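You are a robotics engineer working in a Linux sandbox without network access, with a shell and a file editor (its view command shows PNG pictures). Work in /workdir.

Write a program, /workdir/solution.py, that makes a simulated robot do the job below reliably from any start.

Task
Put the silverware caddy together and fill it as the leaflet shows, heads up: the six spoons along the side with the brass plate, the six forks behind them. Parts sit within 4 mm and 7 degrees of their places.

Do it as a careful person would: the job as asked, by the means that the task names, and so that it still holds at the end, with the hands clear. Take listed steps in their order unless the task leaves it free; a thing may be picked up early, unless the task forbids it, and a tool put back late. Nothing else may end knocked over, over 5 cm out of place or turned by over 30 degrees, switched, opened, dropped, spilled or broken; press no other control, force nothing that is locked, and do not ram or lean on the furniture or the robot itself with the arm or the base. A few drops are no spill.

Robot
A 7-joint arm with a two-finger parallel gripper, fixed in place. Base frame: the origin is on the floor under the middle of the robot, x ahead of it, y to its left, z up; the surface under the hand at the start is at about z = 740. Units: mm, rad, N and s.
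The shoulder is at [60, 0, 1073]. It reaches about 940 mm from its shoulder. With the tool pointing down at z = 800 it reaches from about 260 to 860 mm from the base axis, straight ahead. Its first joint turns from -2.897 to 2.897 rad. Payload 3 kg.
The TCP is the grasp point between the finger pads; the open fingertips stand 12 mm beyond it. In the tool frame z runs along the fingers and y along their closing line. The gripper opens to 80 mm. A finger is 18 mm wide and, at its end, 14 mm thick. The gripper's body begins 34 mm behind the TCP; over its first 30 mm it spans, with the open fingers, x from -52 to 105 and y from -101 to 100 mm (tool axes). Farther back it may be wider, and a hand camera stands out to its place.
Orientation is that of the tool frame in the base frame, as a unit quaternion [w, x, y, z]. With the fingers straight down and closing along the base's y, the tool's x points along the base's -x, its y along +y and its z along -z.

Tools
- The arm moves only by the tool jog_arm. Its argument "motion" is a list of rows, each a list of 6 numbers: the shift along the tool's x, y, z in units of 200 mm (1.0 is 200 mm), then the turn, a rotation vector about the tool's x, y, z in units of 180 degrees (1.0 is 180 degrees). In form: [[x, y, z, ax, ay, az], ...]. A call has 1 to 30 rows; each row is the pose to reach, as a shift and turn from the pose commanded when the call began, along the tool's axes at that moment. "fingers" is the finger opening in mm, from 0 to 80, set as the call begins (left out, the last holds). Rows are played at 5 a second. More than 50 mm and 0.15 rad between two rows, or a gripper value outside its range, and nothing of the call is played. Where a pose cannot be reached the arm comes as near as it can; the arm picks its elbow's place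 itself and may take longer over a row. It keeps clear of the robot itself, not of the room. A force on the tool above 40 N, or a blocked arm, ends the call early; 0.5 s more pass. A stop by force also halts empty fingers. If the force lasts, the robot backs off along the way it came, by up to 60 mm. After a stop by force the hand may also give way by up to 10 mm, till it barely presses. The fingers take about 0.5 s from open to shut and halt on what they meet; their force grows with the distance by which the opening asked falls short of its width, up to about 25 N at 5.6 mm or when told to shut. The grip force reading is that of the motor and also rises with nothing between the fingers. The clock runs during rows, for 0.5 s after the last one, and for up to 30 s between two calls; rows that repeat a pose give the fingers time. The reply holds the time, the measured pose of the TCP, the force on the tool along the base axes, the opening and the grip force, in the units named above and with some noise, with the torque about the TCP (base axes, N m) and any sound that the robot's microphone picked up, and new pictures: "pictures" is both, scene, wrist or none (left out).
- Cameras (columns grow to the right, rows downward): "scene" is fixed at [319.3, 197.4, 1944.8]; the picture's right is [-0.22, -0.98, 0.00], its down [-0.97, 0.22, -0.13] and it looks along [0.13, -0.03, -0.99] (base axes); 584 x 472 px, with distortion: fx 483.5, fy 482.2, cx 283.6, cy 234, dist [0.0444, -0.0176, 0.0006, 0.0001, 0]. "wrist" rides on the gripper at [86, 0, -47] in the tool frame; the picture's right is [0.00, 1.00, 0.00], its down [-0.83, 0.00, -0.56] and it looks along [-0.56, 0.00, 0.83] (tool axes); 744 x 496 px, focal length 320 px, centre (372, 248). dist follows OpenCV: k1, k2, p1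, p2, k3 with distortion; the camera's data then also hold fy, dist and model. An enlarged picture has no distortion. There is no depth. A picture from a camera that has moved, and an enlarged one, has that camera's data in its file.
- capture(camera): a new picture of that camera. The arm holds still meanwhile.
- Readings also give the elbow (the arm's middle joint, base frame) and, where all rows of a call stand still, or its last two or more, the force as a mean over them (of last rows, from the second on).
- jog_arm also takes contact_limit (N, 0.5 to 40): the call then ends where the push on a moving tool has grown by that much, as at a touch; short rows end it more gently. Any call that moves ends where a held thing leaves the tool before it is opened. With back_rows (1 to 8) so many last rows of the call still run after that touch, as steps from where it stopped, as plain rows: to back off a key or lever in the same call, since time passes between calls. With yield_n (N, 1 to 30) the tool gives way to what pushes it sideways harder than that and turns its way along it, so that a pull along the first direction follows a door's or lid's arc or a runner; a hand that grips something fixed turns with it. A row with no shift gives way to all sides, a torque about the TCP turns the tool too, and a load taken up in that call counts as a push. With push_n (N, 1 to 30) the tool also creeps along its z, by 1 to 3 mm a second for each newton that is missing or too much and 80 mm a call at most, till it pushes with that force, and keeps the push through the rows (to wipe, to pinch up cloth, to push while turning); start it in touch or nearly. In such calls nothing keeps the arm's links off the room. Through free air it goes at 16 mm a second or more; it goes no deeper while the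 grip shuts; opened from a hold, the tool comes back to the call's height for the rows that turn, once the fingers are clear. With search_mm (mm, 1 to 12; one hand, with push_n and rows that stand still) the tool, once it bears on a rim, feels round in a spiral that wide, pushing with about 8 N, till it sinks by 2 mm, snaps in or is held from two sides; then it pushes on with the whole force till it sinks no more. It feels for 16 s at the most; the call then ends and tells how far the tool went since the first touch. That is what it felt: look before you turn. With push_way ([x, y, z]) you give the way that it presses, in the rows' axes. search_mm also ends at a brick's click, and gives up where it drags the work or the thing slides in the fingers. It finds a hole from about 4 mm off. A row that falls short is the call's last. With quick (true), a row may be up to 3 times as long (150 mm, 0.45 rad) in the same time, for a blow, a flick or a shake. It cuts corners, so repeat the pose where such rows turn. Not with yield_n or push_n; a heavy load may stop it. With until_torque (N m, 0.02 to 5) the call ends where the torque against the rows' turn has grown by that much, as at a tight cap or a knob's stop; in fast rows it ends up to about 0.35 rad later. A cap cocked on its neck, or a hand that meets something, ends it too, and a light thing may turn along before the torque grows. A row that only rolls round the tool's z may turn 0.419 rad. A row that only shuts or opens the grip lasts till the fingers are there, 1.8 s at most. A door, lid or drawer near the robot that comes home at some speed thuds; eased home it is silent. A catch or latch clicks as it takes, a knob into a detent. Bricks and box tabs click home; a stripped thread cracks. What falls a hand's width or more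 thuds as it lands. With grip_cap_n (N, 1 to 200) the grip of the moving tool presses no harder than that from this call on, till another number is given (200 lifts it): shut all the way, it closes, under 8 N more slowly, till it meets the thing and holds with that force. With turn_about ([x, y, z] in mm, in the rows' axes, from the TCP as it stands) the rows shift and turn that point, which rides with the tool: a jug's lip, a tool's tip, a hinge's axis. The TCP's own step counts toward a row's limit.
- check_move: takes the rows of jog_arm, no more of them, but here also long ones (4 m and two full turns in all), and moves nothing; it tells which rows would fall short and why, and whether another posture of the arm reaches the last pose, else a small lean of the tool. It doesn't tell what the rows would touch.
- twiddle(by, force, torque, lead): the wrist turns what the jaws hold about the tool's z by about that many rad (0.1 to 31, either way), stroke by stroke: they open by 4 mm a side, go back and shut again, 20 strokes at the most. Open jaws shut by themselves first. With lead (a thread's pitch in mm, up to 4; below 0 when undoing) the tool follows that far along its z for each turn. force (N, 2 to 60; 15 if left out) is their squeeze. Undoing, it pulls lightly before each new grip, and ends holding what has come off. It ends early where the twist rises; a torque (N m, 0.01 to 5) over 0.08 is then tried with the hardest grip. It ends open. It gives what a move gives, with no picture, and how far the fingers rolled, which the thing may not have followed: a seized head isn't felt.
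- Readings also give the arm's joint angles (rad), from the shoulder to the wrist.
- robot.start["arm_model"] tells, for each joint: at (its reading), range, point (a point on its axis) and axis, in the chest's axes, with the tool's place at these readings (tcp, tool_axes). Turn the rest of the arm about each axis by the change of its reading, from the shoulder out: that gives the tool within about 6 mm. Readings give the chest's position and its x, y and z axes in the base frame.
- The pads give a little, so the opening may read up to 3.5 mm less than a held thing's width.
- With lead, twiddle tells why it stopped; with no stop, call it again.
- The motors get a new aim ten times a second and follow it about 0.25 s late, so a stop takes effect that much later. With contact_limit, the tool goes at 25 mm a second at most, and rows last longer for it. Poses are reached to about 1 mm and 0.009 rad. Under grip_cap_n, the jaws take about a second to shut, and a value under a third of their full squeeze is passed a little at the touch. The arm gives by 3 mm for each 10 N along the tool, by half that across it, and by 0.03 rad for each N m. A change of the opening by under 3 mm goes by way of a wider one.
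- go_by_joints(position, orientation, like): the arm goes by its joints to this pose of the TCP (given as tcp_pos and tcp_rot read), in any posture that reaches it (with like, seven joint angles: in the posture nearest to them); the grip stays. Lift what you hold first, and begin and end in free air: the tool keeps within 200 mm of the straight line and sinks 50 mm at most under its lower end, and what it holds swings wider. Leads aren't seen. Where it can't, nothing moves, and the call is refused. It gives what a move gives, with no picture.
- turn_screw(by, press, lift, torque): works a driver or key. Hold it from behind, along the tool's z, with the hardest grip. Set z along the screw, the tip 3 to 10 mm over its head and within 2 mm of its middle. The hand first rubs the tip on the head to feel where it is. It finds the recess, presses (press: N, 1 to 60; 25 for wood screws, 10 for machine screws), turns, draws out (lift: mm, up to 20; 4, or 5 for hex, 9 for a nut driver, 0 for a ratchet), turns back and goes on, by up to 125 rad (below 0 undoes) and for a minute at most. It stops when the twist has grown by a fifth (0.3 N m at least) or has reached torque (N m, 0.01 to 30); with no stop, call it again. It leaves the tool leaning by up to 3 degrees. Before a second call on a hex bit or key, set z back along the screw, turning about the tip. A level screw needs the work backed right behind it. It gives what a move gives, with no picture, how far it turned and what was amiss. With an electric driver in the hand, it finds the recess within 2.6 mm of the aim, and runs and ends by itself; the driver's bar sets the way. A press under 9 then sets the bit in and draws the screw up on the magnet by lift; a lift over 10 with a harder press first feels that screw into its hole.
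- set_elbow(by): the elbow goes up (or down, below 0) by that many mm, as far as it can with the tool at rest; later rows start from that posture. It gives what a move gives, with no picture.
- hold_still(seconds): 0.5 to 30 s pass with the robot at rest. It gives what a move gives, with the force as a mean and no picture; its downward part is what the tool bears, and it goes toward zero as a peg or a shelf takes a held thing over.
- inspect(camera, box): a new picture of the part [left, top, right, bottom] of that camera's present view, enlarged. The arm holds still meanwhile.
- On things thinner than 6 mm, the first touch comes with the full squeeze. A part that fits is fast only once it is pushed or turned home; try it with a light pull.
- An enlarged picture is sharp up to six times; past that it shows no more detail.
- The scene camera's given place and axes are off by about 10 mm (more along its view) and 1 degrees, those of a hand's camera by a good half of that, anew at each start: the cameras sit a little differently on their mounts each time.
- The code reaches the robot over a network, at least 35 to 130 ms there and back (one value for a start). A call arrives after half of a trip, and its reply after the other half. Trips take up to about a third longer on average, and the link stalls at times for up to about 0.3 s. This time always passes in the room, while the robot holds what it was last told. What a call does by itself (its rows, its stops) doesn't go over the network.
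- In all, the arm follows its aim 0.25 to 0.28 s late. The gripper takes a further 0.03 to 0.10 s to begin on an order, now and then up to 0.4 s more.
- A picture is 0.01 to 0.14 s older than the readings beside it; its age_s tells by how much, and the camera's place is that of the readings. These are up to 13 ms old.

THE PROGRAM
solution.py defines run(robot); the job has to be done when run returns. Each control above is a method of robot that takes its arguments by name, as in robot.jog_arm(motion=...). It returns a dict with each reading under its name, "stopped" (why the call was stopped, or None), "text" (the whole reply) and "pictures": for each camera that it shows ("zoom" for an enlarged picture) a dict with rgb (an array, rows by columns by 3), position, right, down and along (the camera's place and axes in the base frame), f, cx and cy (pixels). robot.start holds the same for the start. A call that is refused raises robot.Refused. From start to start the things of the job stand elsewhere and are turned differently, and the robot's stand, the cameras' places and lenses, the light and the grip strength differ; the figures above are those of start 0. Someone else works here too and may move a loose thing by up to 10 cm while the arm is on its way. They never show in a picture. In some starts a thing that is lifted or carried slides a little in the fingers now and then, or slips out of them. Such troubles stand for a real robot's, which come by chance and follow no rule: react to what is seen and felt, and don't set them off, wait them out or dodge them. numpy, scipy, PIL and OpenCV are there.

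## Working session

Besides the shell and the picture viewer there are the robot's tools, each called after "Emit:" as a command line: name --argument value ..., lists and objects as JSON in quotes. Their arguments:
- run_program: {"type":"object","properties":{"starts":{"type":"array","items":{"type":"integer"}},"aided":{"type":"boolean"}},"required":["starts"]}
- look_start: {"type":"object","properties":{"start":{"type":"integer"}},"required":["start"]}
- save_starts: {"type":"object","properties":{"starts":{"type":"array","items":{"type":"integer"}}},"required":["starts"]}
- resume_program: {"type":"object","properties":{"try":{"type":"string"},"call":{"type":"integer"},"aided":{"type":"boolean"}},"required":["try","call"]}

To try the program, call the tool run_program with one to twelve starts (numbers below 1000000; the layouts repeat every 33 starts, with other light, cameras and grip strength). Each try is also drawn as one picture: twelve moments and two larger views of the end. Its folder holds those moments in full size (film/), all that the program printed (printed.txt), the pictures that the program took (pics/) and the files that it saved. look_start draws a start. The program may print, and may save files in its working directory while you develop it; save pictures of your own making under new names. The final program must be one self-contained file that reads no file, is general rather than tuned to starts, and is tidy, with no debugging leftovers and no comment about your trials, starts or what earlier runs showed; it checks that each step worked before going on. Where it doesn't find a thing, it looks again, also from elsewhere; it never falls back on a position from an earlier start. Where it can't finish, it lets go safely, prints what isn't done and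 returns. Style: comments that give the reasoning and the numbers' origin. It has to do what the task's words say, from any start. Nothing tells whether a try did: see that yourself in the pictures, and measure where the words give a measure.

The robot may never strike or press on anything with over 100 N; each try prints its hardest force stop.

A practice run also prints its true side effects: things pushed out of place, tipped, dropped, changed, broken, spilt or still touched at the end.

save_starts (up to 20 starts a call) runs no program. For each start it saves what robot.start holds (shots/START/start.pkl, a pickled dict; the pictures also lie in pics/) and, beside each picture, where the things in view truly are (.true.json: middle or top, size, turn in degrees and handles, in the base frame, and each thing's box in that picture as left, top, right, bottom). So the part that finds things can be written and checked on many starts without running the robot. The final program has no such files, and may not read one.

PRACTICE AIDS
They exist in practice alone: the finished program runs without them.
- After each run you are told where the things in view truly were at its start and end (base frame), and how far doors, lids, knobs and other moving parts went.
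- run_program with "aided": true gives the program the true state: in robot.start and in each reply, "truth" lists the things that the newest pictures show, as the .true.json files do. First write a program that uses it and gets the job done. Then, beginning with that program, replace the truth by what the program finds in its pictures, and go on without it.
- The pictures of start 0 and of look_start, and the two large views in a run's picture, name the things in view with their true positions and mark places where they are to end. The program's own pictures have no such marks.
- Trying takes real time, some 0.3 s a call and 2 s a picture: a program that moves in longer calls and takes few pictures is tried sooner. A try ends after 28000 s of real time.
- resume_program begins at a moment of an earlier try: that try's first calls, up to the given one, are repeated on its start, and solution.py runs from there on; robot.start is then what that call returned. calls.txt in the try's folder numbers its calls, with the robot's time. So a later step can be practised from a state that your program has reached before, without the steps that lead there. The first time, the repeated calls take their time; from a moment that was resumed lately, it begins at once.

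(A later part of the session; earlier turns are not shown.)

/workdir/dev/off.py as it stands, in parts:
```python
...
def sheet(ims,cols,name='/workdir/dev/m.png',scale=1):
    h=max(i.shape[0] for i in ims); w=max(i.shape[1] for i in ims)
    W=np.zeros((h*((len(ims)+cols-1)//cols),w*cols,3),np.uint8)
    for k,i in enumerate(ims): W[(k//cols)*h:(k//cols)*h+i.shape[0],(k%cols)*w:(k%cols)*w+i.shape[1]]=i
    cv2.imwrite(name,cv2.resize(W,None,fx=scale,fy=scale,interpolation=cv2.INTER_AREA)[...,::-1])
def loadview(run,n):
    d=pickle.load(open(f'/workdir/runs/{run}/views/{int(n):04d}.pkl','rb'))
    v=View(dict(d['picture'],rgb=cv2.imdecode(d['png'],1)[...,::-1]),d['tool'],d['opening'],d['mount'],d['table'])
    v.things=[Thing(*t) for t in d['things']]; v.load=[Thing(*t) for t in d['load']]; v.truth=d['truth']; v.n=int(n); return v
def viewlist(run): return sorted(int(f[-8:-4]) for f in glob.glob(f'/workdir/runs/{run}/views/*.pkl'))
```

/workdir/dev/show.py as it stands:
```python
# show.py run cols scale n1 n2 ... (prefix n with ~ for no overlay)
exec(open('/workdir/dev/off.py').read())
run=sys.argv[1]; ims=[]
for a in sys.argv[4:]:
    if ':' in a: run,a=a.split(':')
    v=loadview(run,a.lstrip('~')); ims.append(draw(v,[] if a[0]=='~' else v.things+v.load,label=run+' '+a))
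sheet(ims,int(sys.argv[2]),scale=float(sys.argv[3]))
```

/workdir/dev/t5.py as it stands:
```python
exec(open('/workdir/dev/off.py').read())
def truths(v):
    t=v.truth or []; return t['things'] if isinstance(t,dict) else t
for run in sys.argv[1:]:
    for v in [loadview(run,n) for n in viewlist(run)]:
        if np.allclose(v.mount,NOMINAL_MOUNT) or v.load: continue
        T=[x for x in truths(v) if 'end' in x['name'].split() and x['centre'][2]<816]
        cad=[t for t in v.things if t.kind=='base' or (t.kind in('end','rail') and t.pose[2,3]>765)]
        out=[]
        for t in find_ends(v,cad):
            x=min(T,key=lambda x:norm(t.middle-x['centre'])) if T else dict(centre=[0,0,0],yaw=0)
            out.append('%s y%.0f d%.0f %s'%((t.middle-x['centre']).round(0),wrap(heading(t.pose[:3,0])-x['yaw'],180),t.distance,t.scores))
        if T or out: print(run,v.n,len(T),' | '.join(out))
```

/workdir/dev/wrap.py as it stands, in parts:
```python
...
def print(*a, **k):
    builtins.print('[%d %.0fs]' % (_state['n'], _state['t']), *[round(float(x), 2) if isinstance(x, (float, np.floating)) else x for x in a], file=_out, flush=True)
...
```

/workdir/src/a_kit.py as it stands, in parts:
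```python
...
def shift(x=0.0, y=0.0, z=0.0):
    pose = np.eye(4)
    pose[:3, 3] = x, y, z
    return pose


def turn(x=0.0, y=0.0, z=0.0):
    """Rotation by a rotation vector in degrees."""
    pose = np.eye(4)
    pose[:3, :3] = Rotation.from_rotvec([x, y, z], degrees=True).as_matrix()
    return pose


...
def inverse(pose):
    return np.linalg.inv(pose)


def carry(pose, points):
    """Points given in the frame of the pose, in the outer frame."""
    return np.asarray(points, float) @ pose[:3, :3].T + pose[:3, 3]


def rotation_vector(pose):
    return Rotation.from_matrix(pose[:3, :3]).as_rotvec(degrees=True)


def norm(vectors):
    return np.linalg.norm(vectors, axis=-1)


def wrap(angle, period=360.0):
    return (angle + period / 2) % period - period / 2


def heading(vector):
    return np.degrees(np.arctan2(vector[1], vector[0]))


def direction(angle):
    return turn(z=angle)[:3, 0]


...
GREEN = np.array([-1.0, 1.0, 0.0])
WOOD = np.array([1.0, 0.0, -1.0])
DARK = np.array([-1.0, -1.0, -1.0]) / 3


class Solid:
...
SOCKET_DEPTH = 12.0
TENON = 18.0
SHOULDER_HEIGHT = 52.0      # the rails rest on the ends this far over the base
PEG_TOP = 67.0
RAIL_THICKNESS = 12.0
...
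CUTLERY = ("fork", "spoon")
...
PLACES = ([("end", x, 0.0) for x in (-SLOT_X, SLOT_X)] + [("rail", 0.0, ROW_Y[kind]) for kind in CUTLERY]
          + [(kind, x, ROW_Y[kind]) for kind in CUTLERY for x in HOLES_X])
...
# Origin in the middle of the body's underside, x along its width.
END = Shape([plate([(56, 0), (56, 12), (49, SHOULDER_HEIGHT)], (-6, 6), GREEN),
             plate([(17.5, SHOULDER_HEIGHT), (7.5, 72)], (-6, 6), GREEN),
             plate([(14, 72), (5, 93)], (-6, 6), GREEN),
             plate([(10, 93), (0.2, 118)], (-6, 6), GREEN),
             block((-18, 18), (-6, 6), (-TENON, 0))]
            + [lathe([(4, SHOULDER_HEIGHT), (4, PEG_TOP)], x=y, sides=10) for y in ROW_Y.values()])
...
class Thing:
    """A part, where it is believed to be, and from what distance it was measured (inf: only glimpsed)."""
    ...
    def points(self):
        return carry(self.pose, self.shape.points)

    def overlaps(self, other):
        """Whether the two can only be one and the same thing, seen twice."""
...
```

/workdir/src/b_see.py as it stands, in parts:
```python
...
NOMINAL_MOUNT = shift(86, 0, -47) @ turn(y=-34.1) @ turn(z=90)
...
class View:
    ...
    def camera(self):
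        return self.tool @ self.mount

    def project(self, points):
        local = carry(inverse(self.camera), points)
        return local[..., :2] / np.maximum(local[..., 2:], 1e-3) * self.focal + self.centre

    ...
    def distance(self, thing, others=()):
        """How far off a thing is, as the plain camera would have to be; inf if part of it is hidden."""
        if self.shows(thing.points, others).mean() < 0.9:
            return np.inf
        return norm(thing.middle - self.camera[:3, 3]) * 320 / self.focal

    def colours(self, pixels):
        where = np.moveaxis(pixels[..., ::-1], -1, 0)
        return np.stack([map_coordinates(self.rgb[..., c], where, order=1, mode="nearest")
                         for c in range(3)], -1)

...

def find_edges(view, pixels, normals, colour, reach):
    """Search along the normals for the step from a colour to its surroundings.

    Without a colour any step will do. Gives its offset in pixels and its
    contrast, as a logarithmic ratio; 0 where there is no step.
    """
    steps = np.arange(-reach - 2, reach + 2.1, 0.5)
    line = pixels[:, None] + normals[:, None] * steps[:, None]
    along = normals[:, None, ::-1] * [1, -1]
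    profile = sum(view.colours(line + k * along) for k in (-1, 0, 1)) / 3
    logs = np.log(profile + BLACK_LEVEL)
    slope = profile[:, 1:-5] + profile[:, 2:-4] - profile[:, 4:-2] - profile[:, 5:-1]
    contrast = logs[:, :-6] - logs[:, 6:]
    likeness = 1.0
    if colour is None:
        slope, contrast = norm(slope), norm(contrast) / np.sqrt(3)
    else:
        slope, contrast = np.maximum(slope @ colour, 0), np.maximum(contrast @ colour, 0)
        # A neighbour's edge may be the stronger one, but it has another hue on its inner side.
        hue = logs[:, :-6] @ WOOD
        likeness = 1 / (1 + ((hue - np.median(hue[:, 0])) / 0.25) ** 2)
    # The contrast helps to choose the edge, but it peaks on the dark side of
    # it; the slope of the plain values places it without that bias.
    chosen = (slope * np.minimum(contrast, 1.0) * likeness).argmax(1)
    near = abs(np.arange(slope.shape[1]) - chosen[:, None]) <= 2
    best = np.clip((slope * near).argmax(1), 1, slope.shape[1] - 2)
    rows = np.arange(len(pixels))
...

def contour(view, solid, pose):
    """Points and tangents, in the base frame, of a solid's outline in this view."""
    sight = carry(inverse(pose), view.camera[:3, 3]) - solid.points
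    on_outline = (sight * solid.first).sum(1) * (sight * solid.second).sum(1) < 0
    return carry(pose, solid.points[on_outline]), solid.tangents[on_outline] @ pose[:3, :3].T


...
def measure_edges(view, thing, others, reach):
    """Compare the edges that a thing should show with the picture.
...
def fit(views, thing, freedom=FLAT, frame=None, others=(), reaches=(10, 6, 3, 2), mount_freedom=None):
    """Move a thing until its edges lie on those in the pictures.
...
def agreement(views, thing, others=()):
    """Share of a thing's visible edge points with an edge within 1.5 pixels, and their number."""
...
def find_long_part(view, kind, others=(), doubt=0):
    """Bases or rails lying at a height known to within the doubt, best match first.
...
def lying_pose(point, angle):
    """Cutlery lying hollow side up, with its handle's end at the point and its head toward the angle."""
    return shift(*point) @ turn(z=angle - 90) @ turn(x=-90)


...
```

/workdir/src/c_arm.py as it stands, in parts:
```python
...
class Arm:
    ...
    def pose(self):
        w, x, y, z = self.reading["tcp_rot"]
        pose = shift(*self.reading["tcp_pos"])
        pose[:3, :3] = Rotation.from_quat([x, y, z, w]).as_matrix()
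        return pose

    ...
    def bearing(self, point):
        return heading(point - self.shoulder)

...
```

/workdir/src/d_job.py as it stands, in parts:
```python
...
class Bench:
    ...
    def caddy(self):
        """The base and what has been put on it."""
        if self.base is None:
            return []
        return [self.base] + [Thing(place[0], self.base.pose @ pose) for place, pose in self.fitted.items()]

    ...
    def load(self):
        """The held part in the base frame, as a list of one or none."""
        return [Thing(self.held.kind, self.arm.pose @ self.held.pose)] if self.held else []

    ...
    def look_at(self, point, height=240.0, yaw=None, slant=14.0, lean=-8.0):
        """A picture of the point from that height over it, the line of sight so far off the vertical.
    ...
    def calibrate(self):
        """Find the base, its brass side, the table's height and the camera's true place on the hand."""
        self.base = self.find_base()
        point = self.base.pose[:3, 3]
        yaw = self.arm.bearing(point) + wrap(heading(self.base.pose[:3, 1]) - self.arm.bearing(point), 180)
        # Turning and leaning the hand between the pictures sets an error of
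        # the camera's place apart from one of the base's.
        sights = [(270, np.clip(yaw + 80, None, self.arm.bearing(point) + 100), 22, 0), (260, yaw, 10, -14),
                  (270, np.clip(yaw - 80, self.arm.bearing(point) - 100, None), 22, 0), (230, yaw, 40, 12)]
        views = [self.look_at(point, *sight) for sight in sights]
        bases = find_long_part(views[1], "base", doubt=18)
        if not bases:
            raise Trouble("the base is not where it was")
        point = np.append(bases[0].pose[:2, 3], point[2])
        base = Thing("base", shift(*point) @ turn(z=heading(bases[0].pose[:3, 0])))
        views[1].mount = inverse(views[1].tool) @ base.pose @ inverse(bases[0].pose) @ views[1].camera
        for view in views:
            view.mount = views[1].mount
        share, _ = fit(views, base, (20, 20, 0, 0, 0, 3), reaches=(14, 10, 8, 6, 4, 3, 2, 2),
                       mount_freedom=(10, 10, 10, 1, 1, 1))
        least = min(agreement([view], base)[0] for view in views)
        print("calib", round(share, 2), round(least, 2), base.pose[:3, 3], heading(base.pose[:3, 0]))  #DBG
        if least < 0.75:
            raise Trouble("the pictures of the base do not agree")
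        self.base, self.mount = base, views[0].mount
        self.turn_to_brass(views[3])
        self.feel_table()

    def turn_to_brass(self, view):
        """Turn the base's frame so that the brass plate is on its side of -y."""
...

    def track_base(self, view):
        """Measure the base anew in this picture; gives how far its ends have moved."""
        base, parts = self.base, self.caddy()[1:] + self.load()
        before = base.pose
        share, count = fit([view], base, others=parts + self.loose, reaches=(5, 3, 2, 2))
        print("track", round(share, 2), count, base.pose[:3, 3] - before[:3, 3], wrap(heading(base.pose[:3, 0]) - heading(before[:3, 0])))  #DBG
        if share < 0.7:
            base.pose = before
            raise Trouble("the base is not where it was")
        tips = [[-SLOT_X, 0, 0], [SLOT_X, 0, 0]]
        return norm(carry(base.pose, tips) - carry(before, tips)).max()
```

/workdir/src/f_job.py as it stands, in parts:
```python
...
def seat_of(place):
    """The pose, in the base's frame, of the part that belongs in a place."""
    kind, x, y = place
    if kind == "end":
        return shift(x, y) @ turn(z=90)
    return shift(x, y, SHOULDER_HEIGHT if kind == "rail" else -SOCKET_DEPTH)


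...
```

View /workdir/dev/m.png

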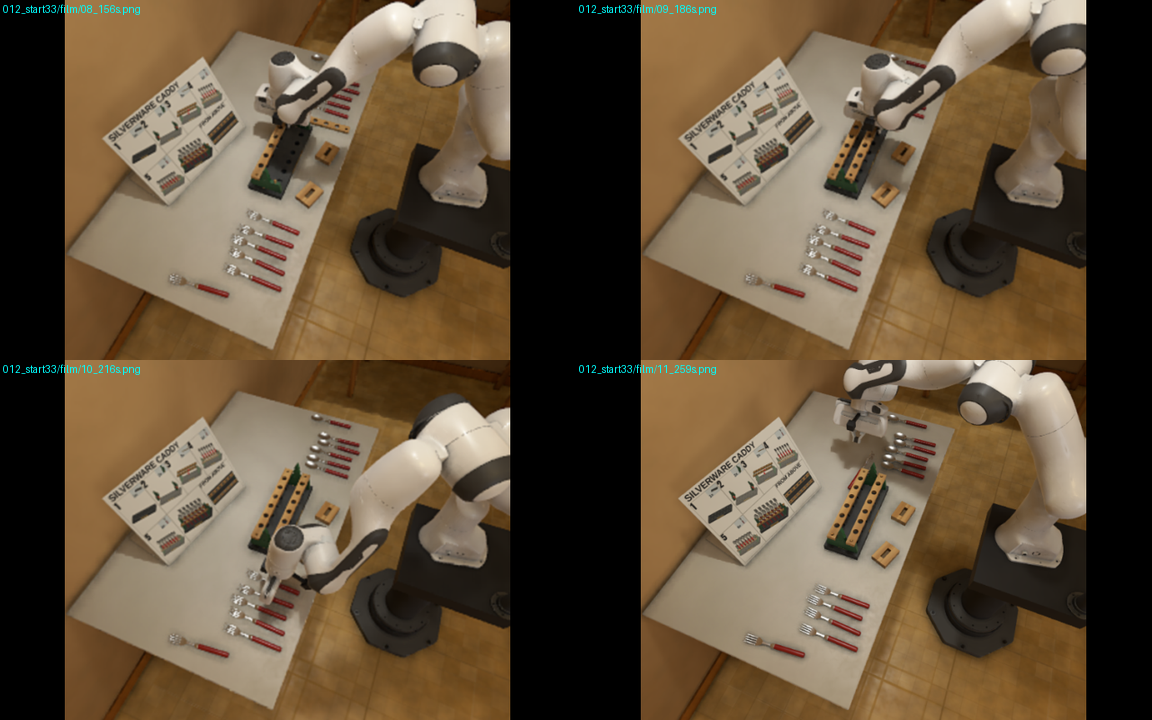

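```bash
cd /workdir && cat dev/x1.py dev/x2.py | cut -c1-220; grep -n "def " dev/xlib.py; cut -c1-200 runs/006_start0/printed.txt | head -50
```

```text
def run(robot):
    a=A(robot)
    a.go([600,569,950],down(0),fingers=36)
    a.fine([600,570,800],down(0),4,pictures='wrist')
    a.fine([600,570,754],down(0),2,pictures='wrist')
    a.grip(0,pictures='wrist'); a.truth('fork',[526,569,747],30)
    a.go([600,570,790],down(0),step=10,pictures='wrist'); a.truth('fork',[526,569,770],40)
    a.go([560,570,950],down(0),step=20,pictures='both'); a.truth('fork',[560,569,930],120)
    for c in (10,5,3,2,1):
        a.grip(0,n=8,grip_cap_n=c,pictures='wrist'); a.truth('fork',[560,569,930],120)
    a.grip(0,n=8,grip_cap_n=200,pictures='both'); a.truth('fork',[560,569,930],120)
    a.save()
def trial(a,c,name,L,w,back,cap):
    c=np.array(c,float); g=np.array([c[0]+L/2-back,c[1],753.5]); r=L-back
    a.go(g+[0,0,60],down(0),fingers=w+12)
    a.fine(g+[0,0,20],down(0),1)
    a.fine(g,down(0),2)
    a.grip(0,n=10,grip_cap_n=cap)
    end=g-[r,0,0]
    def arc(t0,t1,n,dr=0): return [end+[(r+dr*k/n)*np.cos(t),0,(r+dr*k/n)*np.sin(t)-6.5*np.sin(t)-7*np.sin(t)] for k,t in enumerate(np.radians(np.linspace(t0,t1,n+1)))][1:]
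    path(a,arc(0,30,10),pictures='wrist'); a.truth(name,c,90)
    path(a,arc(30,60,10),pictures='wrist'); a.truth(name,c,140)
    path(a,arc(60,90,10),pictures='wrist'); a.truth(name,end+[0,0,95],60)
    path(a,arc(90,0,28),pictures='wrist'); a.truth(name,c,30)
    a.grip(w+12)
    a.go(g+[0,0,60],down(0))
def run(robot):
    a=A(robot)
    a.go([600,569,950],down(0),fingers=36)
    trial(a,[526,570,747],'fork',190,24,32,3)
    trial(a,[541,435,747],'fork',190,24,32,1.5)
    a.go([600,400,1000],down(0))
    a.go([600,-242,1000],down(0))
    trial(a,[544,-242,747],'spoon',185,31,28,3)
    a.save()
4:def pose(r):
6:def down(yaw,pitch=0):
11:    def __init__(s,robot): s.r=robot; s.last=robot.start; s.log=[robot.start]; s.v=True
12:    def rec(s,r,tag=''):
18:    def go(s,p,R=None,step=40,hold=2,**kw):
26:    def fine(s,p,R,n=2,**kw):
28:    def grip(s,w,n=3,**kw):
30:    def look(s,cam='wrist'): return s.rec(s.r.jog_arm(motion=[[0]*6],pictures=cam),'look')
31:    def zoom(s,cam,box): return s.rec(s.r.inspect(camera=cam,box=[int(b) for b in box]))
32:    def truth(s,name,near,rad=150):
35:    def save(s): pickle.dump(s.log,open('log.pkl','wb'))
37:def path(a,pts,Rs=None,hold=2,**kw):
1 go [600 569 950] t 4.4 [600.0, 567.0, 949.6] [0.0, 0.001, 1.0, 0.0] F [0.28, 0.44, 0.18] T [-0.02, 0.01, -0.01] w 36.5 g 0.1   
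2 go [589.  570.  813.5] t 6.2 [589.0, 571.3, 812.2] [0.0, 0.001, 1.0, 0.0] F [0.35, 0.28, -0.56] T [0.02, 0.01, 0.02] w 36.5 g 0.0   
3 go [589.  570.  773.5] t 7.4 [588.3, 571.0, 774.9] [0.0, -0.003, 1.0, 0.0] F [0.07, -0.04, -1.04] T [0.01, 0.02, 0.01] w 36.5 g 0.0   
4 go [589.  570.  753.5] t 8.6 [587.9, 568.4, 754.0] [0.0, 0.001, 1.0, 0.001] F [0.3, 0.05, -0.23] T [0.01, 0.01, -0.01] w 36.5 g 0.0   
5 go [589.  570.  753.5] t 9.7 [589.5, 571.3, 753.0] [0.001, 0.001, 1.0, 0.001] F [0.03, -0.32, 0.27] T [-0.01, 0.0, 0.0] w 36.5 g 0.1   
6 grip 0 {'grip_cap_n': 3} t 13.3 [589.6, 571.3, 753.0] [0.001, 0.001, 1.0, 0.001] F [-0.08, 0.05, -0.08] T [0.03, 0.03, 0.0] w 23.9 g 3.2   
7 path [567.8 570.  825.8] t 16.3 [568.4, 570.3, 825.9] [0.001, 0.001, 1.0, 0.001] F [-0.16, -0.16, 0.01] T [0.0, 0.01, 0.03] w 23.8 g 2.7   
   truth {'name': 'bistro fork', 'centre': [535.0, 520.0, 747.0], 'size': [24.0, 15.0, 190.0], 'yaw': -92.0, 'tilt': 90, 'foot_top_z': [740.0, 755.0]}
   truth {'name': 'bistro fork', 'centre': [511.0, 570.0, 792.0], 'size': [24.0, 15.0, 190.0], 'yaw': -90.0, 'tilt': 61, 'foot_top_z': [739.0, 845.0]}
8 path [510.  570.  878.6] t 19.3 [509.5, 570.5, 879.1] [0.001, 0.001, 1.0, 0.001] F [-0.18, -0.4, 0.07] T [0.0, 0.02, 0.02] w 23.8 g 2.7   
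   truth {'name': 'bistro fork', 'centre': [541.0, 435.0, 747.0], 'size': [24.0, 15.0, 190.0], 'yaw': -89.0, 'tilt': 90, 'foot_top_z': [740.0, 755.0]}
   truth {'name': 'bistro fork', 'centre': [547.0, 478.0, 747.0], 'size': [24.0, 15.0, 190.0], 'yaw': -90.0, 'tilt': 90, 'foot_top_z': [740.0, 755.0]}
   truth {'name': 'bistro fork', 'centre': [535.0, 520.0, 747.0], 'size': [24.0, 15.0, 190.0], 'yaw': -92.0, 'tilt': 90, 'foot_top_z': [740.0, 755.0]}
   truth {'name': 'bistro fork', 'centre': [470.0, 571.0, 823.0], 'size': [24.0, 15.0, 190.0], 'yaw': -91.0, 'tilt': 32, 'foot_top_z': [738.0, 907.0]}
9 path [431. 570. 898.] t 22.3 [431.5, 570.1, 897.4] [0.001, 0.001, 1.0, 0.001] F [-0.16, -0.06, -0.51] T [-0.02, -0.03, 0.0] w 23.8 g 2.5   
   truth {'name': 'bistro fork', 'centre': [406.0, 570.0, 834.0], 'size': [24.0, 15.0, 190.0], 'yaw': -91.0, 'tilt': 17, 'foot_top_z': [741.0, 927.0]}
10 path [589.  570.  753.5] t 28.9 [588.4, 568.9, 753.6] [0.0, 0.0, 1.0, 0.0] F [0.07, 0.24, -0.2] T [-0.02, 0.01, -0.04] w 23.8 g 2.5   
   truth {'name': 'bistro fork', 'centre': [525.0, 569.0, 748.0], 'size': [24.0, 15.0, 190.0], 'yaw': -90.0, 'tilt': 90, 'foot_top_z': [740.0, 755.0]}
11 grip 36 {} t 30.1 [588.4, 568.9, 753.6] [0.0, 0.0, 1.0, 0.0] F [0.08, 0.04, 0.03] T [-0.01, 0.01, -0.01] w 35.6 g 0.1   
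12 go [589.  570.  813.5] t 31.4 [589.2, 571.2, 814.7] [0.0, 0.0, 1.0, 0.0] F [0.11, 0.12, 0.44] T [0.02, 0.02, -0.02] w 35.6 g 0.2   
13 go [604.  435.  813.5] t 33.2 [606.6, 433.9, 812.9] [0.0, 0.001, 1.0, 0.0] F [-0.3, -0.58, -0.41] T [0.01, 0.02, 0.01] w 35.6 g 0.1   
14 go [604.  435.  773.5] t 34.4 [603.1, 435.2, 772.2] [0.0, 0.0, 1.0, 0.0] F [0.05, 0.19, -0.62] T [-0.02, 0.01, 0.01] w 35.6 g 0.0   
15 go [604.  435.  753.5] t 35.4 [603.7, 434.3, 755.5] [0.0, 0.0, 1.0, 0.001] F [-1.56, -1.31, 8.18] T [0.01, 0.02, -0.01] w 35.6 g 0.0 stopped in row 3: the force on the tool passed its limit at 40 N
16 go [604.  435.  753.5] t 36.6 [605.2, 435.5, 755.3] [0.0, 0.0, 1.0, 0.002] F [-0.2, -0.08, 3.31] T [0.09, 0.06, 0.02] w 35.6 g 0.1  ['stops so far'] 
17 grip 0 {'grip_cap_n': 1.5} t 40.2 [605.3, 435.4, 755.3] [0.0, -0.002, 1.0, -0.002] F [-0.5, -0.06, 4.12] T [0.08, 0.01, 0.04] w 23.6 g 3.4  ['stops so far'] 
18 path [582.8 435.  825.8] t 43.2 [581.7, 435.0, 823.8] [-0.001, -0.001, 1.0, -0.003] F [0.16, 0.02, -0.08] T [0.03, 0.0, 0.01] w 23.6 g 3.0  ['stops so far'] 
   truth {'name': 'bistro fork', 'centre': [540.0, 383.0, 747.0], 'size': [24.0, 15.0, 190.0], 'yaw': -91.0, 'tilt': 90, 'foot_top_z': [740.0, 755.0]}
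   truth {'name': 'bistro fork', 'centre': [522.0, 434.0, 789.0], 'size': [24.0, 15.0, 190.0], 'yaw': -89.0, 'tilt': 63, 'foot_top_z': [739.0, 839.0]}
   truth {'name': 'bistro fork', 'centre': [547.0, 474.0, 747.0], 'size': [24.0, 15.0, 190.0], 'yaw': -92.0, 'tilt': 90, 'foot_top_z': [740.0, 755.0]}
   truth {'name': 'bistro fork', 'centre': [535.0, 520.0, 747.0], 'size': [24.0, 15.0, 190.0], 'yaw': -92.0, 'tilt': 90, 'foot_top_z': [740.0, 755.0]}
19 path [525.  435.  878.6] t 46.1 [526.0, 435.1, 878.5] [-0.001, -0.001, 1.0, -0.003] F [0.07, 0.05, -0.04] T [0.05, 0.0, 0.01] w 23.7 g 3.6  ['stops so far'] 
   truth {'name': 'bistro fork', 'centre': [540.0, 383.0, 747.0], 'size': [24.0, 15.0, 190.0], 'yaw': -91.0, 'tilt': 90, 'foot_top_z': [740.0, 755.0]}
   truth {'name': 'bistro fork', 'centre': [485.0, 434.0, 821.0], 'size': [24.0, 15.0, 190.0], 'yaw': -90.0, 'tilt': 34, 'foot_top_z': [738.0, 904.0]}
   truth {'name': 'bistro fork', 'centre': [547.0, 474.0, 747.0], 'size': [24.0, 15.0, 190.0], 'yaw': -92.0, 'tilt': 90, 'foot_top_z': [740.0, 755.0]}
   truth {'name': 'bistro fork', 'centre': [535.0, 520.0, 747.0], 'size': [24.0, 15.0, 190.0], 'yaw': -92.0, 'tilt': 90, 'foot_top_z': [740.0, 755.0]}
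   truth {'name': 'bistro fork', 'centre': [525.0, 569.0, 747.0], 'size': [24.0, 15.0, 190.0], 'yaw': -90.0, 'tilt': 90, 'foot_top_z': [740.0, 755.0]}
20 path [446. 435. 898.] t 49.2 [445.3, 434.6, 899.8] [-0.001, -0.001, 1.0, -0.003] F [0.62, -0.09, 3.78] T [-0.01, 0.05, 0.0] w 23.7 g 2.4  ['stops so far'] 
   truth {'name': 'bistro fork', 'centre': [429.0, 434.0, 835.0], 'size': [24.0, 15.0, 190.0], 'yaw': -90.0, 'tilt': 8, 'foot_top_z': [739.0, 930.0]}
21 path [604.  435.  753.5] t 55.8 [604.7, 436.7, 755.1] [0.0, -0.002, 1.0, 0.0] F [-0.52, -0.66, 6.51] T [0.13, 0.0, 0.05] w 23.6 g 2.3  ['stops so far'] 
   truth {'name': 'bistro fork', 'centre': [542.0, 437.0, 749.0], 'size': [24.0, 15.0, 190.0], 'yaw': -90.0, 'tilt': 89, 'foot_top_z': [740.0, 759.0]}
22 grip 36 {} t 57.6 [604.9, 436.6, 755.4] [0.0, -0.002, 1.0, 0.002] F [0.17, 0.31, 2.4] T [0.1, 0.01, 0.0] w 35.6 g 0.0  ['stops so far'] 
23 go [604.  435.  813.5] t 59.0 [602.2, 433.3, 810.4] [-0.002, 0.003, 1.0, -0.002] F [-0.32, -0.08, 0.23] T [-0.01, 0.02, -0.02] w 35.6 g 0.0  ['stops so far'] 
24 go [ 600  400 1000] t 61.0 [599.7, 401.9, 1000.5] [0.001, -0.002, 1.0, 0.0] F [-0.63, -0.2, 0.46] T [0.01, -0.01, 0.0] w 35.6 g 0.1  ['stops so far'] 
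25 go [ 600 -242 1000] t 65.3 [600.3, -244.1, 1000.2] [0.0, 0.002, 1.0, -0.003] F [0.2, -0.1, 0.17] T [0.04, -0.02, -0.03] w 35.6 g 0.0  ['stops so far'] 
26 go [ 608.5 -242.   813.5] t 67.3 [608.4, -239.3, 813.0] [-0.002, 0.002, 1.0, 0.002] F [0.38, 0.21, -0.65] T [0.0, 0.01, 0.0] w 42.7 g 0.1  ['stops so far'] 
27 go [ 608.5 -242.   773.5] t 68.5 [609.0, -243.1, 775.0] [0.0, -0.001, 1.0, 0.001] F [0.42, -0.16, -0.62] T [-0.01, -0.02, 0.01] w 42.7 g 0.0  ['stops so far'] 
28 go [ 608.5 -242.   753.5] t 69.5 [608.4, -243.0, 755.3] [0.0, 0.0, 1.0, 0.001] F [-4.04, 2.04, 15.28] T [-0.06, 0.04, -0.03] w 43.0 g 0.5 stopped in row 3: the force on the tool passed its limit at
29 go [ 608.5 -242.   753.5] t 70.7 [608.7, -242.6, 755.1] [0.001, -0.001, 1.0, -0.001] F [0.22, -0.25, 4.2] T [-0.08, 0.03, 0.0] w 42.7 g 0.1  ['stops so far'] 
30 grip 0 {'grip_cap_n': 3} t 73.9 [608.6, -242.3, 754.3] [-0.002, -0.001, 1.0, -0.001] F [0.13, -0.09, 2.81] T [-0.09, 0.01, 0.01] w 34.4 g 3.5  ['stops so far'] 
31 path [ 587.5 -242.   825.2] t 76.8 [587.1, -241.3, 824.1] [-0.001, -0.001, 1.0, 0.0] F [-0.25, -0.04, -0.05] T [-0.01, -0.02, 0.03] w 34.6 g 3.9  ['stops so far'] 
```

```bash
cd /workdir && cat > dev/t6.py <<'EOF'
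exec(open('/workdir/dev/off.py').read())
ims=[]
for run,n in (('012_start0',44),('012_start33',48)):
    v=loadview(run,n); base=[t for t in v.things if t.kind=='base'][0]; e=Thing('end',base.pose@seat_of(PLACES[0]))
    s=np.sign(carry(inverse(e.pose),v.camera[:3,3])[1])
    xs=np.arange(-65,65,1/6); zs=np.arange(130,-5,-1/6)
    g=np.stack(np.broadcast_arrays(xs[None],6*s,zs[:,None]),-1)
    im=(np.clip(v.colours(v.project(carry(e.pose,g)))/255,0,1)**0.6*255).astype(np.uint8).copy()
    for z in range(0,130,10):
        cv2.line(im,(0,int((130-z)*6)),(30,int((130-z)*6)),(255,255,0),1); cv2.putText(im,str(z),(32,int((130-z)*6)+4),0,.4,(255,255,0))
    for x in range(-60,61,10):
        cv2.line(im,(int((x+65)*6),790),(int((x+65)*6),810),(255,255,0),1)
    for so in END.solids:
        for p in so.points[abs(so.points[:,1]-6)<.01]: cv2.circle(im,(int((p[0]+65)*6),int((130-p[2])*6)),1,(255,0,255),-1)
    ims.append(im); print(carry(inverse(e.pose),v.camera[:3,3]))
sheet(ims,2)
EOF
ls runs/012_start0/views | tr '\n' ' '; python3 dev/t6.py
```

```text
0001.pkl 0002.pkl 0003.pkl 0004.pkl 0005.pkl 0010.pkl 0011.pkl 0017.pkl 0024.pkl 0025.pkl 0033.pkl 0041.pkl 0042.pkl 0044.pkl 0045.pkl 0047.pkl 0048.pkl 0055.pkl [ -1.24 214.03 200.96]
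[  2.25 213.84 200.25]
```

View /workdir/dev/m.png

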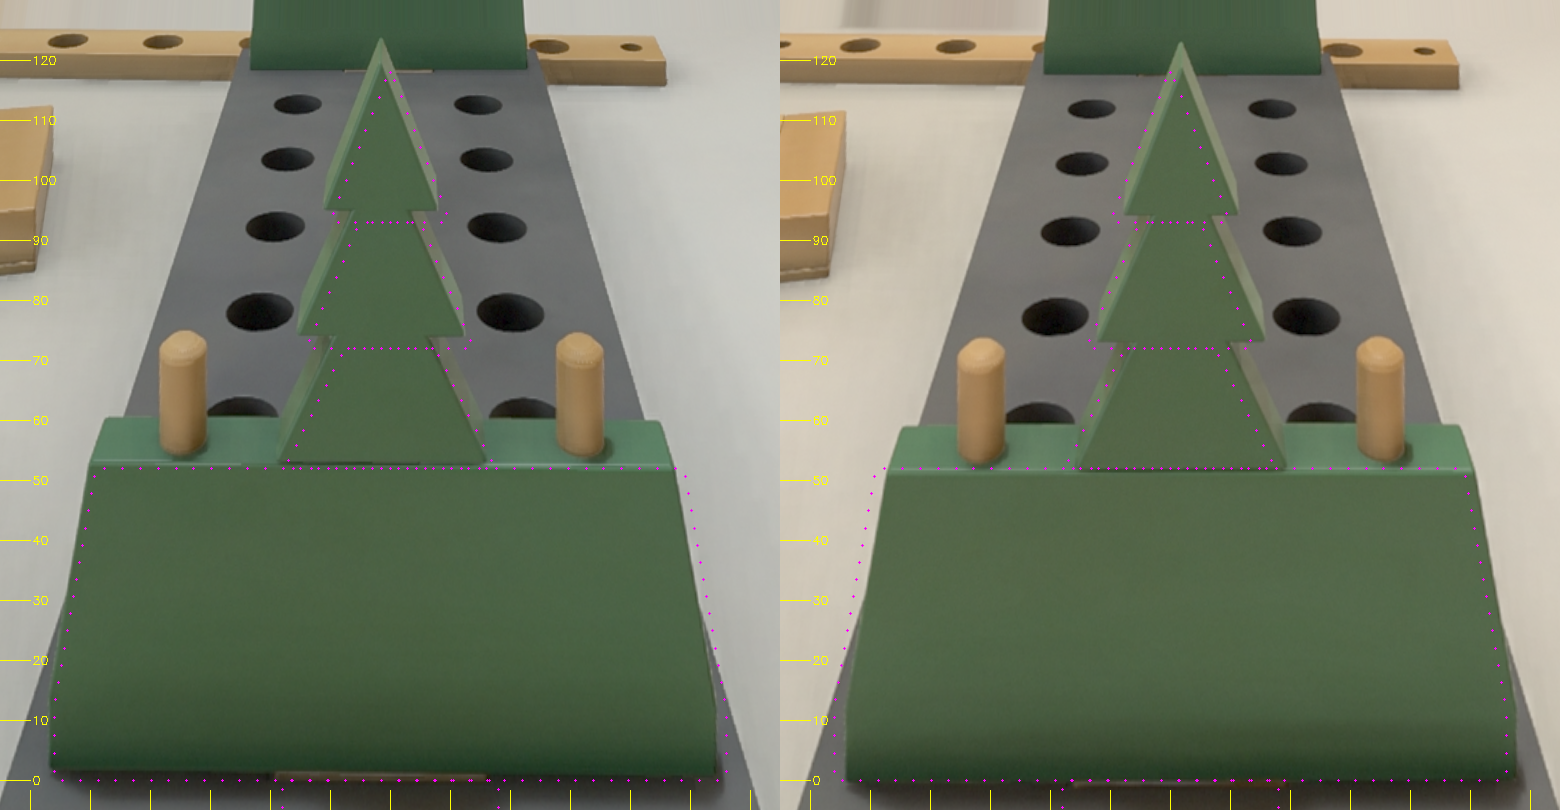

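```bash
cd /workdir && python3 - <<'EOF'
p='/workdir/src/a_kit.py'; s=open(p).read()
s=s.replace('TENON = 18.0','TENON = 15.0').replace('PEG_TOP = 67.0','PEG_TOP = 69.0')
s=s.replace('[(56, 0), (56, 12), (49, SHOULDER_HEIGHT)]','[(55.7, 0), (55.7, 12), (48.5, SHOULDER_HEIGHT)]').replace('[(17.5, SHOULDER_HEIGHT), (7.5, 72)]','[(17.3, SHOULDER_HEIGHT), (7.7, 73.5)]').replace('[(14, 72), (5, 93)]','[(13.8, 73.5), (5, 94.5)]').replace('[(10, 93), (0.2, 118)]','[(9.5, 94.5), (0.2, 119)]')
open(p,'w').write(s)
p='/workdir/src/d_job.py'; s=open(p).read()
old=s[s.index('        # Turning and leaning the hand between'):s.index('        bases = find_long_part(views[1]')]
new='''        # Turning, leaning and shifting the hand aside between the pictures
        # sets an error of the camera's place apart from one of the base's.
        left, right = np.clip([yaw + 75, yaw - 75], *self.arm.bearing(point) + np.array([-100, 100]))
        sights = [(-130, 270, left, 22, 0), (0, 260, yaw, 10, -14), (130, 270, right, 22, 0),
                  (-110, 250, yaw, 20, -4), (90, 230, yaw, 40, 12)]
        views = [self.look_at(point + aside * direction(way + 90), height, way, slant, lean)
                 for aside, height, way, slant, lean in sights]
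'''
s=s.replace(old,new).replace('self.turn_to_brass(views[3])','self.turn_to_brass(views[-1])')
a=s.index('    def track_base(')
s=s[:a]+'''    def track_base(self, view):
        """Check the base's place in this picture, and follow it if it has been nudged."""
        base, others = Thing("base", self.base.pose), self.caddy()[1:] + self.load() + self.loose
        before, _ = agreement([view], base, others)
        share, count = fit([view], base, others=others, reaches=(6, 4, 3, 2))
        print("track", round(before, 2), round(share, 2), count, base.pose[:3, 3] - self.base.pose[:3, 3], wrap(heading(base.pose[:3, 0]) - heading(self.base.pose[:3, 0])))  #DBG
        # One picture measures less well than the calibration did, so it counts only if it clearly differs.
        if share > max(before + 0.25, 0.7):
            self.base = base
'''
open(p,'w').write(s)
EOF
cat > dev/t7.py <<'EOF'
exec(open('/workdir/dev/off.py').read())
for run,n in (('012_start0',17),('012_start0',33),('012_start33',18),('012_start33',36),('010_start11',21),('010_start6',26)):
    v=loadview(run,n); t=v.load[0]
    if run<'012': t.pose=t.pose@shift(z=-2)
    p=t.pose; a=agreement([v],t); r=fit([v],t,(3,.5,3,.3,5,.3),v.tool,reaches=(14,10,6,4,3,2)); c=inverse(v.tool)@t.pose@inverse(p)@v.tool
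    print(run,n,a,r,c[:3,3],rotation_vector(c))
EOF
python3 dev/t7.py; python3 dev/t5.py 010_start6 | grep '\['; python3 dev/show.py 010_start6 2 1 ~19 ~42
```

```text
012_start0 17 (np.float64(0.9242424242424242), 66) (np.float64(1.0), 65) [-1.97 -0.22  0.17] [0.   1.18 0.06]
012_start0 33 (np.float64(0.9538461538461539), 65) (np.float64(1.0), 65) [-2.07 -0.19  0.27] [-0.07  1.21  0.07]
012_start33 18 (np.float64(0.30158730158730157), 63) (np.float64(0.9682539682539683), 63) [-1.84 -0.54  2.56] [ 0.1   0.96 -0.  ]
012_start33 36 (np.float64(0.5714285714285714), 63) (np.float64(0.9838709677419355), 62) [-1.31 -0.45  2.76] [-0.11  0.45  0.08]
010_start11 21 (np.float64(0.967741935483871), 62) (np.float64(0.967741935483871), 62) [-1.63 -0.04  1.49] [-0.04  0.75  0.02]
010_start6 26 (np.float64(0.6774193548387096), 62) (np.float64(0.9193548387096774), 62) [-2.11 -0.05  1.08] [-0.21  0.85  0.1 ]
010_start6 11 2 [ 4. -3.  0.] y6 dinf [0.68 0.46 0.49]
010_start6 18 2 [-2.  7.  0.] y6 dinf [0.74 0.47 0.47] | [15.  7.  0.] y-1 dinf [0.33 0.41 0.44]
010_start6 19 2 [1. 3. 0.] y-4 dinf [0.64 0.75 0.78] | [-3. 12.  0.] y-1 dinf [0.58 0.71 0.8 ]
010_start6 33 1 [ 37. 169.   0.] y89 dinf [0.72 0.48 0.43] | [ 5. -4.  0.] y-1 dinf [0.65 0.53 0.55]
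010_start6 41 1 [14.  8.  0.] y9 dinf [0.31 0.4  0.43]
010_start6 42 1 [-1.  4.  0.] y-0 dinf [0.76 0.54 0.73]
```

View /workdir/dev/m.png

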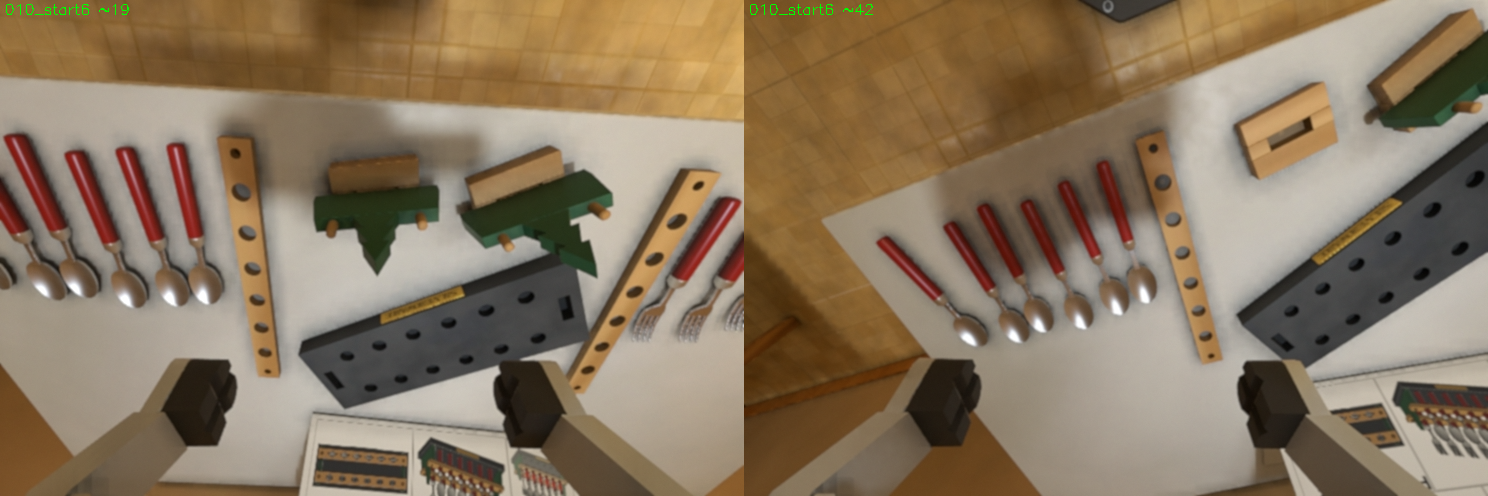

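```bash
cd /workdir && cat > dev/t8.py <<'EOF'
exec(open('/workdir/dev/off.py').read())
src=open('/workdir/src/b_see.py').read()
fe=src[src.index('def find_edges'):src.index('def contour')]
variants={'old':fe,'norm':fe.replace('np.maximum(slope @ colour, 0), np','norm(slope), np')}
def truths(v):
    t=v.truth or []; return t['things'] if isinstance(t,dict) else t
res={}
for run in sys.argv[1:]:
    V=[loadview(run,n) for n in viewlist(run)]
    V=[v for v in V if not np.allclose(v.mount,NOMINAL_MOUNT) and not v.load]
    for v in V:
        for x in truths(v):
            k=x['name'].split()[-1]; c=np.array(x['centre'],float)
            if k=='end': t0=shift(*c-[0,0,52])@turn(z=x['yaw'])
            elif k=='rail': t0=shift(*c-[0,0,6])@turn(z=x['yaw'])
            elif k in CUTLERY and x['tilt']==90: t0=lying_pose(np.append(c[:2],v.table+7.5)-direction(x['yaw']+90)*(95 if k=='fork' else 92.5),x['yaw']+90)
            else: continue
            oth=[t for t in v.things if t.kind in('base','end','rail') and not t.overlaps(Thing(k,t0)) and t.pose[2,3]>755]
            if v.distance(Thing(k,t0),oth)>420: continue
            for name,code in variants.items():
                exec(code); t=Thing(k,t0); s,n=fit([v],t,others=oth,reaches=(4,3,2))
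                res.setdefault((run,k if k not in CUTLERY else 'cut',name),[]).append((s,norm(t.middle-Thing(k,t0).middle)))
for key in sorted(res):
    r=np.array(res[key]); print(key,len(r),'share min %.2f med %.2f'%(r[:,0].min(),np.median(r[:,0])),'err med %.1f max %.1f'%(np.median(r[:,1]),r[:,1].max()))
EOF
time python3 dev/t8.py 010_start6 010_start11 012_start33
```

```text
('010_start11', 'cut', 'norm') 11 share min 0.73 med 0.88 err med 1.3 max 3.5
('010_start11', 'cut', 'old') 11 share min 0.42 med 0.88 err med 1.6 max 2.7
('010_start11', 'end', 'norm') 8 share min 0.64 med 0.79 err med 0.6 max 1.5
('010_start11', 'end', 'old') 8 share min 0.71 med 0.81 err med 0.6 max 1.4
('010_start11', 'rail', 'norm') 3 share min 0.95 med 0.97 err med 0.2 max 0.7
('010_start11', 'rail', 'old') 3 share min 0.73 med 0.75 err med 0.4 max 1.0
('010_start6', 'cut', 'norm') 39 share min 0.49 med 0.90 err med 1.1 max 4.6
('010_start6', 'cut', 'old') 39 share min 0.68 med 0.88 err med 1.3 max 3.7
('010_start6', 'end', 'norm') 11 share min 0.32 med 0.49 err med 1.1 max 2.4
('010_start6', 'end', 'old') 11 share min 0.41 med 0.58 err med 1.4 max 2.6
('010_start6', 'rail', 'norm') 7 share min 0.75 med 0.98 err med 1.6 max 1.8
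('010_start6', 'rail', 'old') 7 share min 0.71 med 0.73 err med 1.4 max 1.8
('012_start33', 'cut', 'norm') 21 share min 0.83 med 0.88 err med 0.9 max 2.2
('012_start33', 'cut', 'old') 21 share min 0.56 med 0.88 err med 0.8 max 2.6
('012_start33', 'end', 'norm') 15 share min 0.59 med 0.83 err med 1.0 max 2.1
('012_start33', 'end', 'old') 15 share min 0.58 med 0.89 err med 1.1 max 2.4
('012_start33', 'rail', 'norm') 8 share min 0.74 med 0.96 err med 0.4 max 1.3
('012_start33', 'rail', 'old') 8 share min 0.71 med 0.86 err med 0.4 max 1.3
real	0m7.917s
user	0m7.444s
sys	0m0.640s
```

```bash
cd /workdir && sed -i 's/slope, contrast = np.maximum(slope @ colour, 0), np.maximum(contrast @ colour, 0)/slope, contrast = norm(slope), np.maximum(contrast @ colour, 0)/' src/b_see.py && cat > dev/t9.py <<'EOF'
exec(open('/workdir/dev/off.py').read())
def marks(v,t,oth=(),pad=25,S=4):
    P,_,off,found=measure_edges(v,t,oth,2.5); px=v.project(P); allp=v.project(t.points)
    lo=np.clip(allp.min(0)-pad,0,None).astype(int); hi=np.minimum(allp.max(0)+pad,v.size).astype(int)
    im=cv2.resize(np.clip(v.rgb[lo[1]:hi[1],lo[0]:hi[0]],0,255).astype(np.uint8),None,fx=S,fy=S,interpolation=cv2.INTER_CUBIC)
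    for p,o,f in zip(px,off,found): cv2.circle(im,tuple(((p-lo+.5)*S).astype(int).tolist()),2,(255,0,0) if not f else (255,255,0) if abs(o)>1.5 else (0,255,255),-1)
    return im
if __name__=='__main__':
    v=loadview('010_start6',19); ims=[]
    for c,y in (([248,413,813],-19),([346,324,813],-36)):
        t=Thing('end',shift(*np.array(c)-[0,0,52])@turn(z=y)); print(fit([v],t,reaches=(4,3,2))); ims.append(marks(v,t))
    sheet(ims,2)
    print(v.rgb[205,345:400:10],v.rgb[240,340],v.rgb[250,377])
EOF
python3 dev/t9.py
```

```text
(np.float64(0.6762589928057554), 139)
(np.float64(0.6929133858267716), 127)
[[38. 46. 21.]
 [39. 47. 22.]
 [40. 48. 22.]
 [39. 49. 22.]
 [39. 48. 22.]
 [39. 50. 23.]] [188. 183. 173.] [33. 45. 20.]
```

View /workdir/dev/m.png

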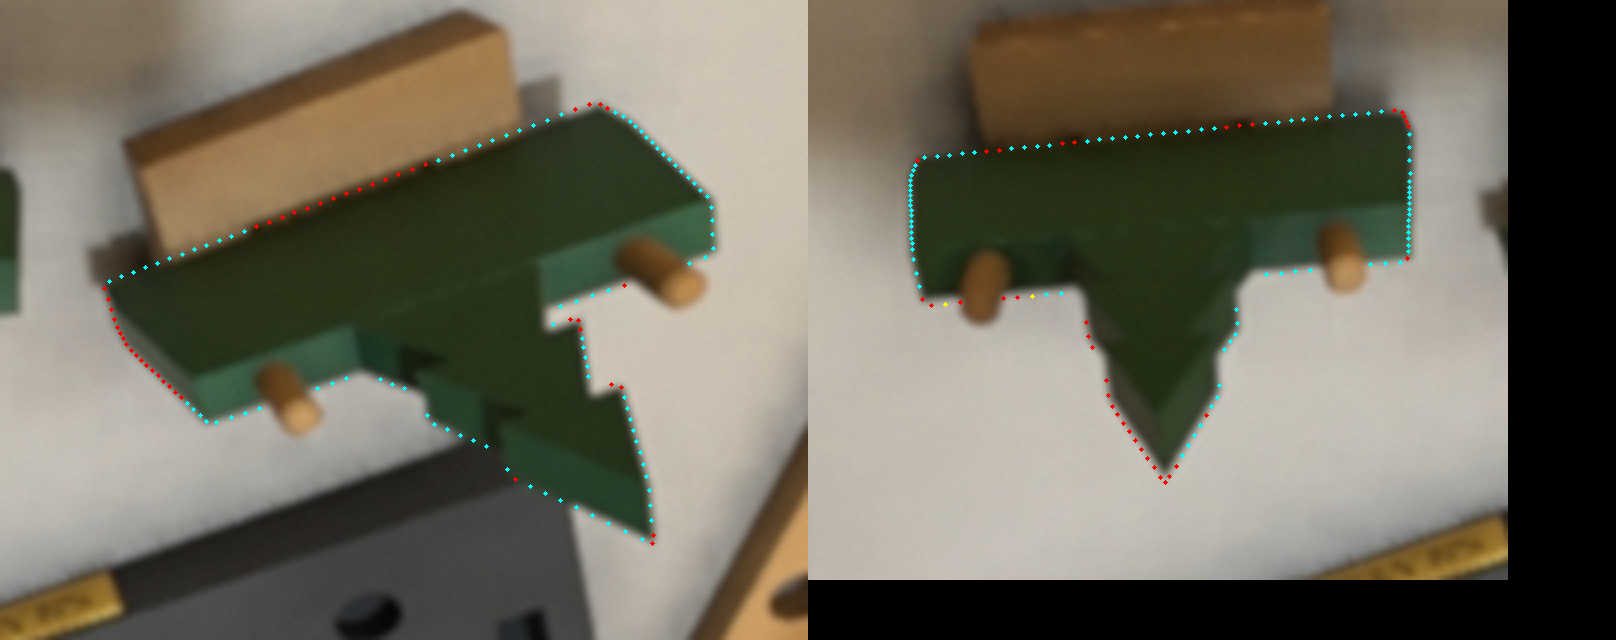

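```bash
cd /workdir && python3 - <<'EOF'
p='/workdir/src/a_kit.py'; s=open(p).read()
s=s.replace('''DARK = np.array([-1.0, -1.0, -1.0]) / 3
''','''DARK = np.array([-1.0, -1.0, -1.0]) / 3
PINE = GREEN + 0.3 * DARK       # seen at a glancing angle, the green paint is just dark
''').replace('(-6, 6), GREEN)','(-6, 6), PINE)')
open(p,'w').write(s)
EOF
sed -i "s/^variants=.*/variants={'norm':fe}/" dev/t8.py; python3 dev/t8.py 010_start6 010_start11 012_start33 | grep end;  python3 dev/t5.py 010_start6 012_start33 | grep '\[' | cut -c1-150
```

```text
('010_start11', 'end', 'norm') 8 share min 0.43 med 0.85 err med 0.6 max 1.5
('010_start6', 'end', 'norm') 11 share min 0.22 med 0.87 err med 1.2 max 3.9
('012_start33', 'end', 'norm') 15 share min 0.36 med 0.70 err med 0.9 max 2.0
010_start6 11 2 [ 4. -3.  0.] y6 dinf [0.85 0.46 0.48]
010_start6 18 2 [15.  7.  0.] y-1 dinf [0.98 0.41 0.46] | [-2.  7.  0.] y6 dinf [0.84 0.47 0.47]
010_start6 19 2 [1. 0. 0.] y-0 d253 [0.93 0.75 0.78] | [0. 1. 0.] y-0 d287 [0.92 0.71 0.8 ]
010_start6 33 1 [ 5. -4.  0.] y-1 dinf [0.84 0.53 0.54] | [ 37. 169.   0.] y89 dinf [0.47 0.48 0.48]
010_start6 41 1 [14.  8.  0.] y9 dinf [0.98 0.4  0.45]
010_start6 42 1 [1. 3. 0.] y-1 dinf [0.77 0.54 0.71]
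012_start33 10 2 [ 0. -0.  0.] y-0 d283 [0.9  0.65 0.67] | [ 9. 27.  0.] y-1 dinf [0.81 0.45 0.46]
012_start33 11 2 [ 1. -1.  0.] y0 d355 [0.88 0.75 0.89] | [ 0. -0.  0.] y-0 d249 [0.83 0.83 0.91]
012_start33 28 1 [145. 227.   0.] y-80 dinf [0.58 0.69 0.81]
012_start33 29 1 [ 0. -0.  0.] y-0 d244 [0.92 0.84 0.92]
012_start33 45 0 [635. -20. 814.] y0 dinf [0.57 0.5  0.37]
```

```bash
cd /workdir && python3 - <<'EOF'
p='/workdir/src/a_kit.py'; s=open(p).read()
s=s.replace('PINE = GREEN + 0.3 * DARK       # seen at a glancing angle, the green paint is just dark','PINE = np.array([GREEN, DARK / 3])      # either will do: at a glancing angle the green paint is just dark')
open(p,'w').write(s)
p='/workdir/src/b_see.py'; s=open(p).read()
old=s[s.index('    slope = profile[:, 1:-5]'):s.index('        # A neighbour\'s edge may be')]
s=s.replace(old,'''    slope = norm(profile[:, 1:-5] + profile[:, 2:-4] - profile[:, 4:-2] - profile[:, 5:-1])
    contrast = logs[:, :-6] - logs[:, 6:]
    likeness = 1.0
    if colour is None:
        contrast = norm(contrast) / np.sqrt(3)
    else:
        contrast = (contrast @ np.atleast_2d(colour).T).max(-1, initial=0)
''')
open(p,'w').write(s)
EOF
python3 dev/t8.py 010_start6 010_start11 012_start33 | grep end;  python3 dev/t5.py 010_start6 012_start33 | grep '\[' | cut -c1-150
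```

```text
('010_start11', 'end', 'norm') 8 share min 0.75 med 0.91 err med 0.6 max 1.5
('010_start6', 'end', 'norm') 11 share min 0.27 med 0.77 err med 1.2 max 3.7
('012_start33', 'end', 'norm') 15 share min 0.58 med 0.88 err med 0.9 max 2.0
010_start6 11 2 [ 4. -3.  0.] y6 dinf [0.76 0.46 0.48]
010_start6 18 2 [15.  7.  0.] y-1 dinf [0.95 0.41 0.46] | [-2.  7.  0.] y6 dinf [0.82 0.47 0.46]
010_start6 19 2 [0. 0. 0.] y-0 d253 [0.94 0.75 0.78] | [0. 1. 0.] y-0 d287 [0.91 0.71 0.8 ]
010_start6 33 1 [ 5. -4.  0.] y-1 dinf [0.79 0.53 0.54] | [ 37. 169.   0.] y89 dinf [0.78 0.48 0.45]
010_start6 41 1 [14.  8.  0.] y9 dinf [0.95 0.4  0.45]
010_start6 42 1 [0. 2. 0.] y1 dinf [0.73 0.54 0.7 ]
012_start33 10 2 [ 0. -0.  0.] y-0 d283 [0.91 0.65 0.66] | [ 9. 27.  0.] y-1 dinf [0.81 0.45 0.46]
012_start33 11 2 [ 1. -1.  0.] y0 d355 [0.87 0.75 0.88] | [ 1. -0.  0.] y-0 d249 [0.83 0.83 0.91]
012_start33 28 1 [149. 225.   0.] y-79 d297 [0.87 0.69 0.81]
012_start33 29 1 [ 0. -0.  0.] y-0 d244 [0.95 0.84 0.93]
012_start33 45 0 [635. -20. 814.] y0 dinf [0.83 0.5  0.51]
```

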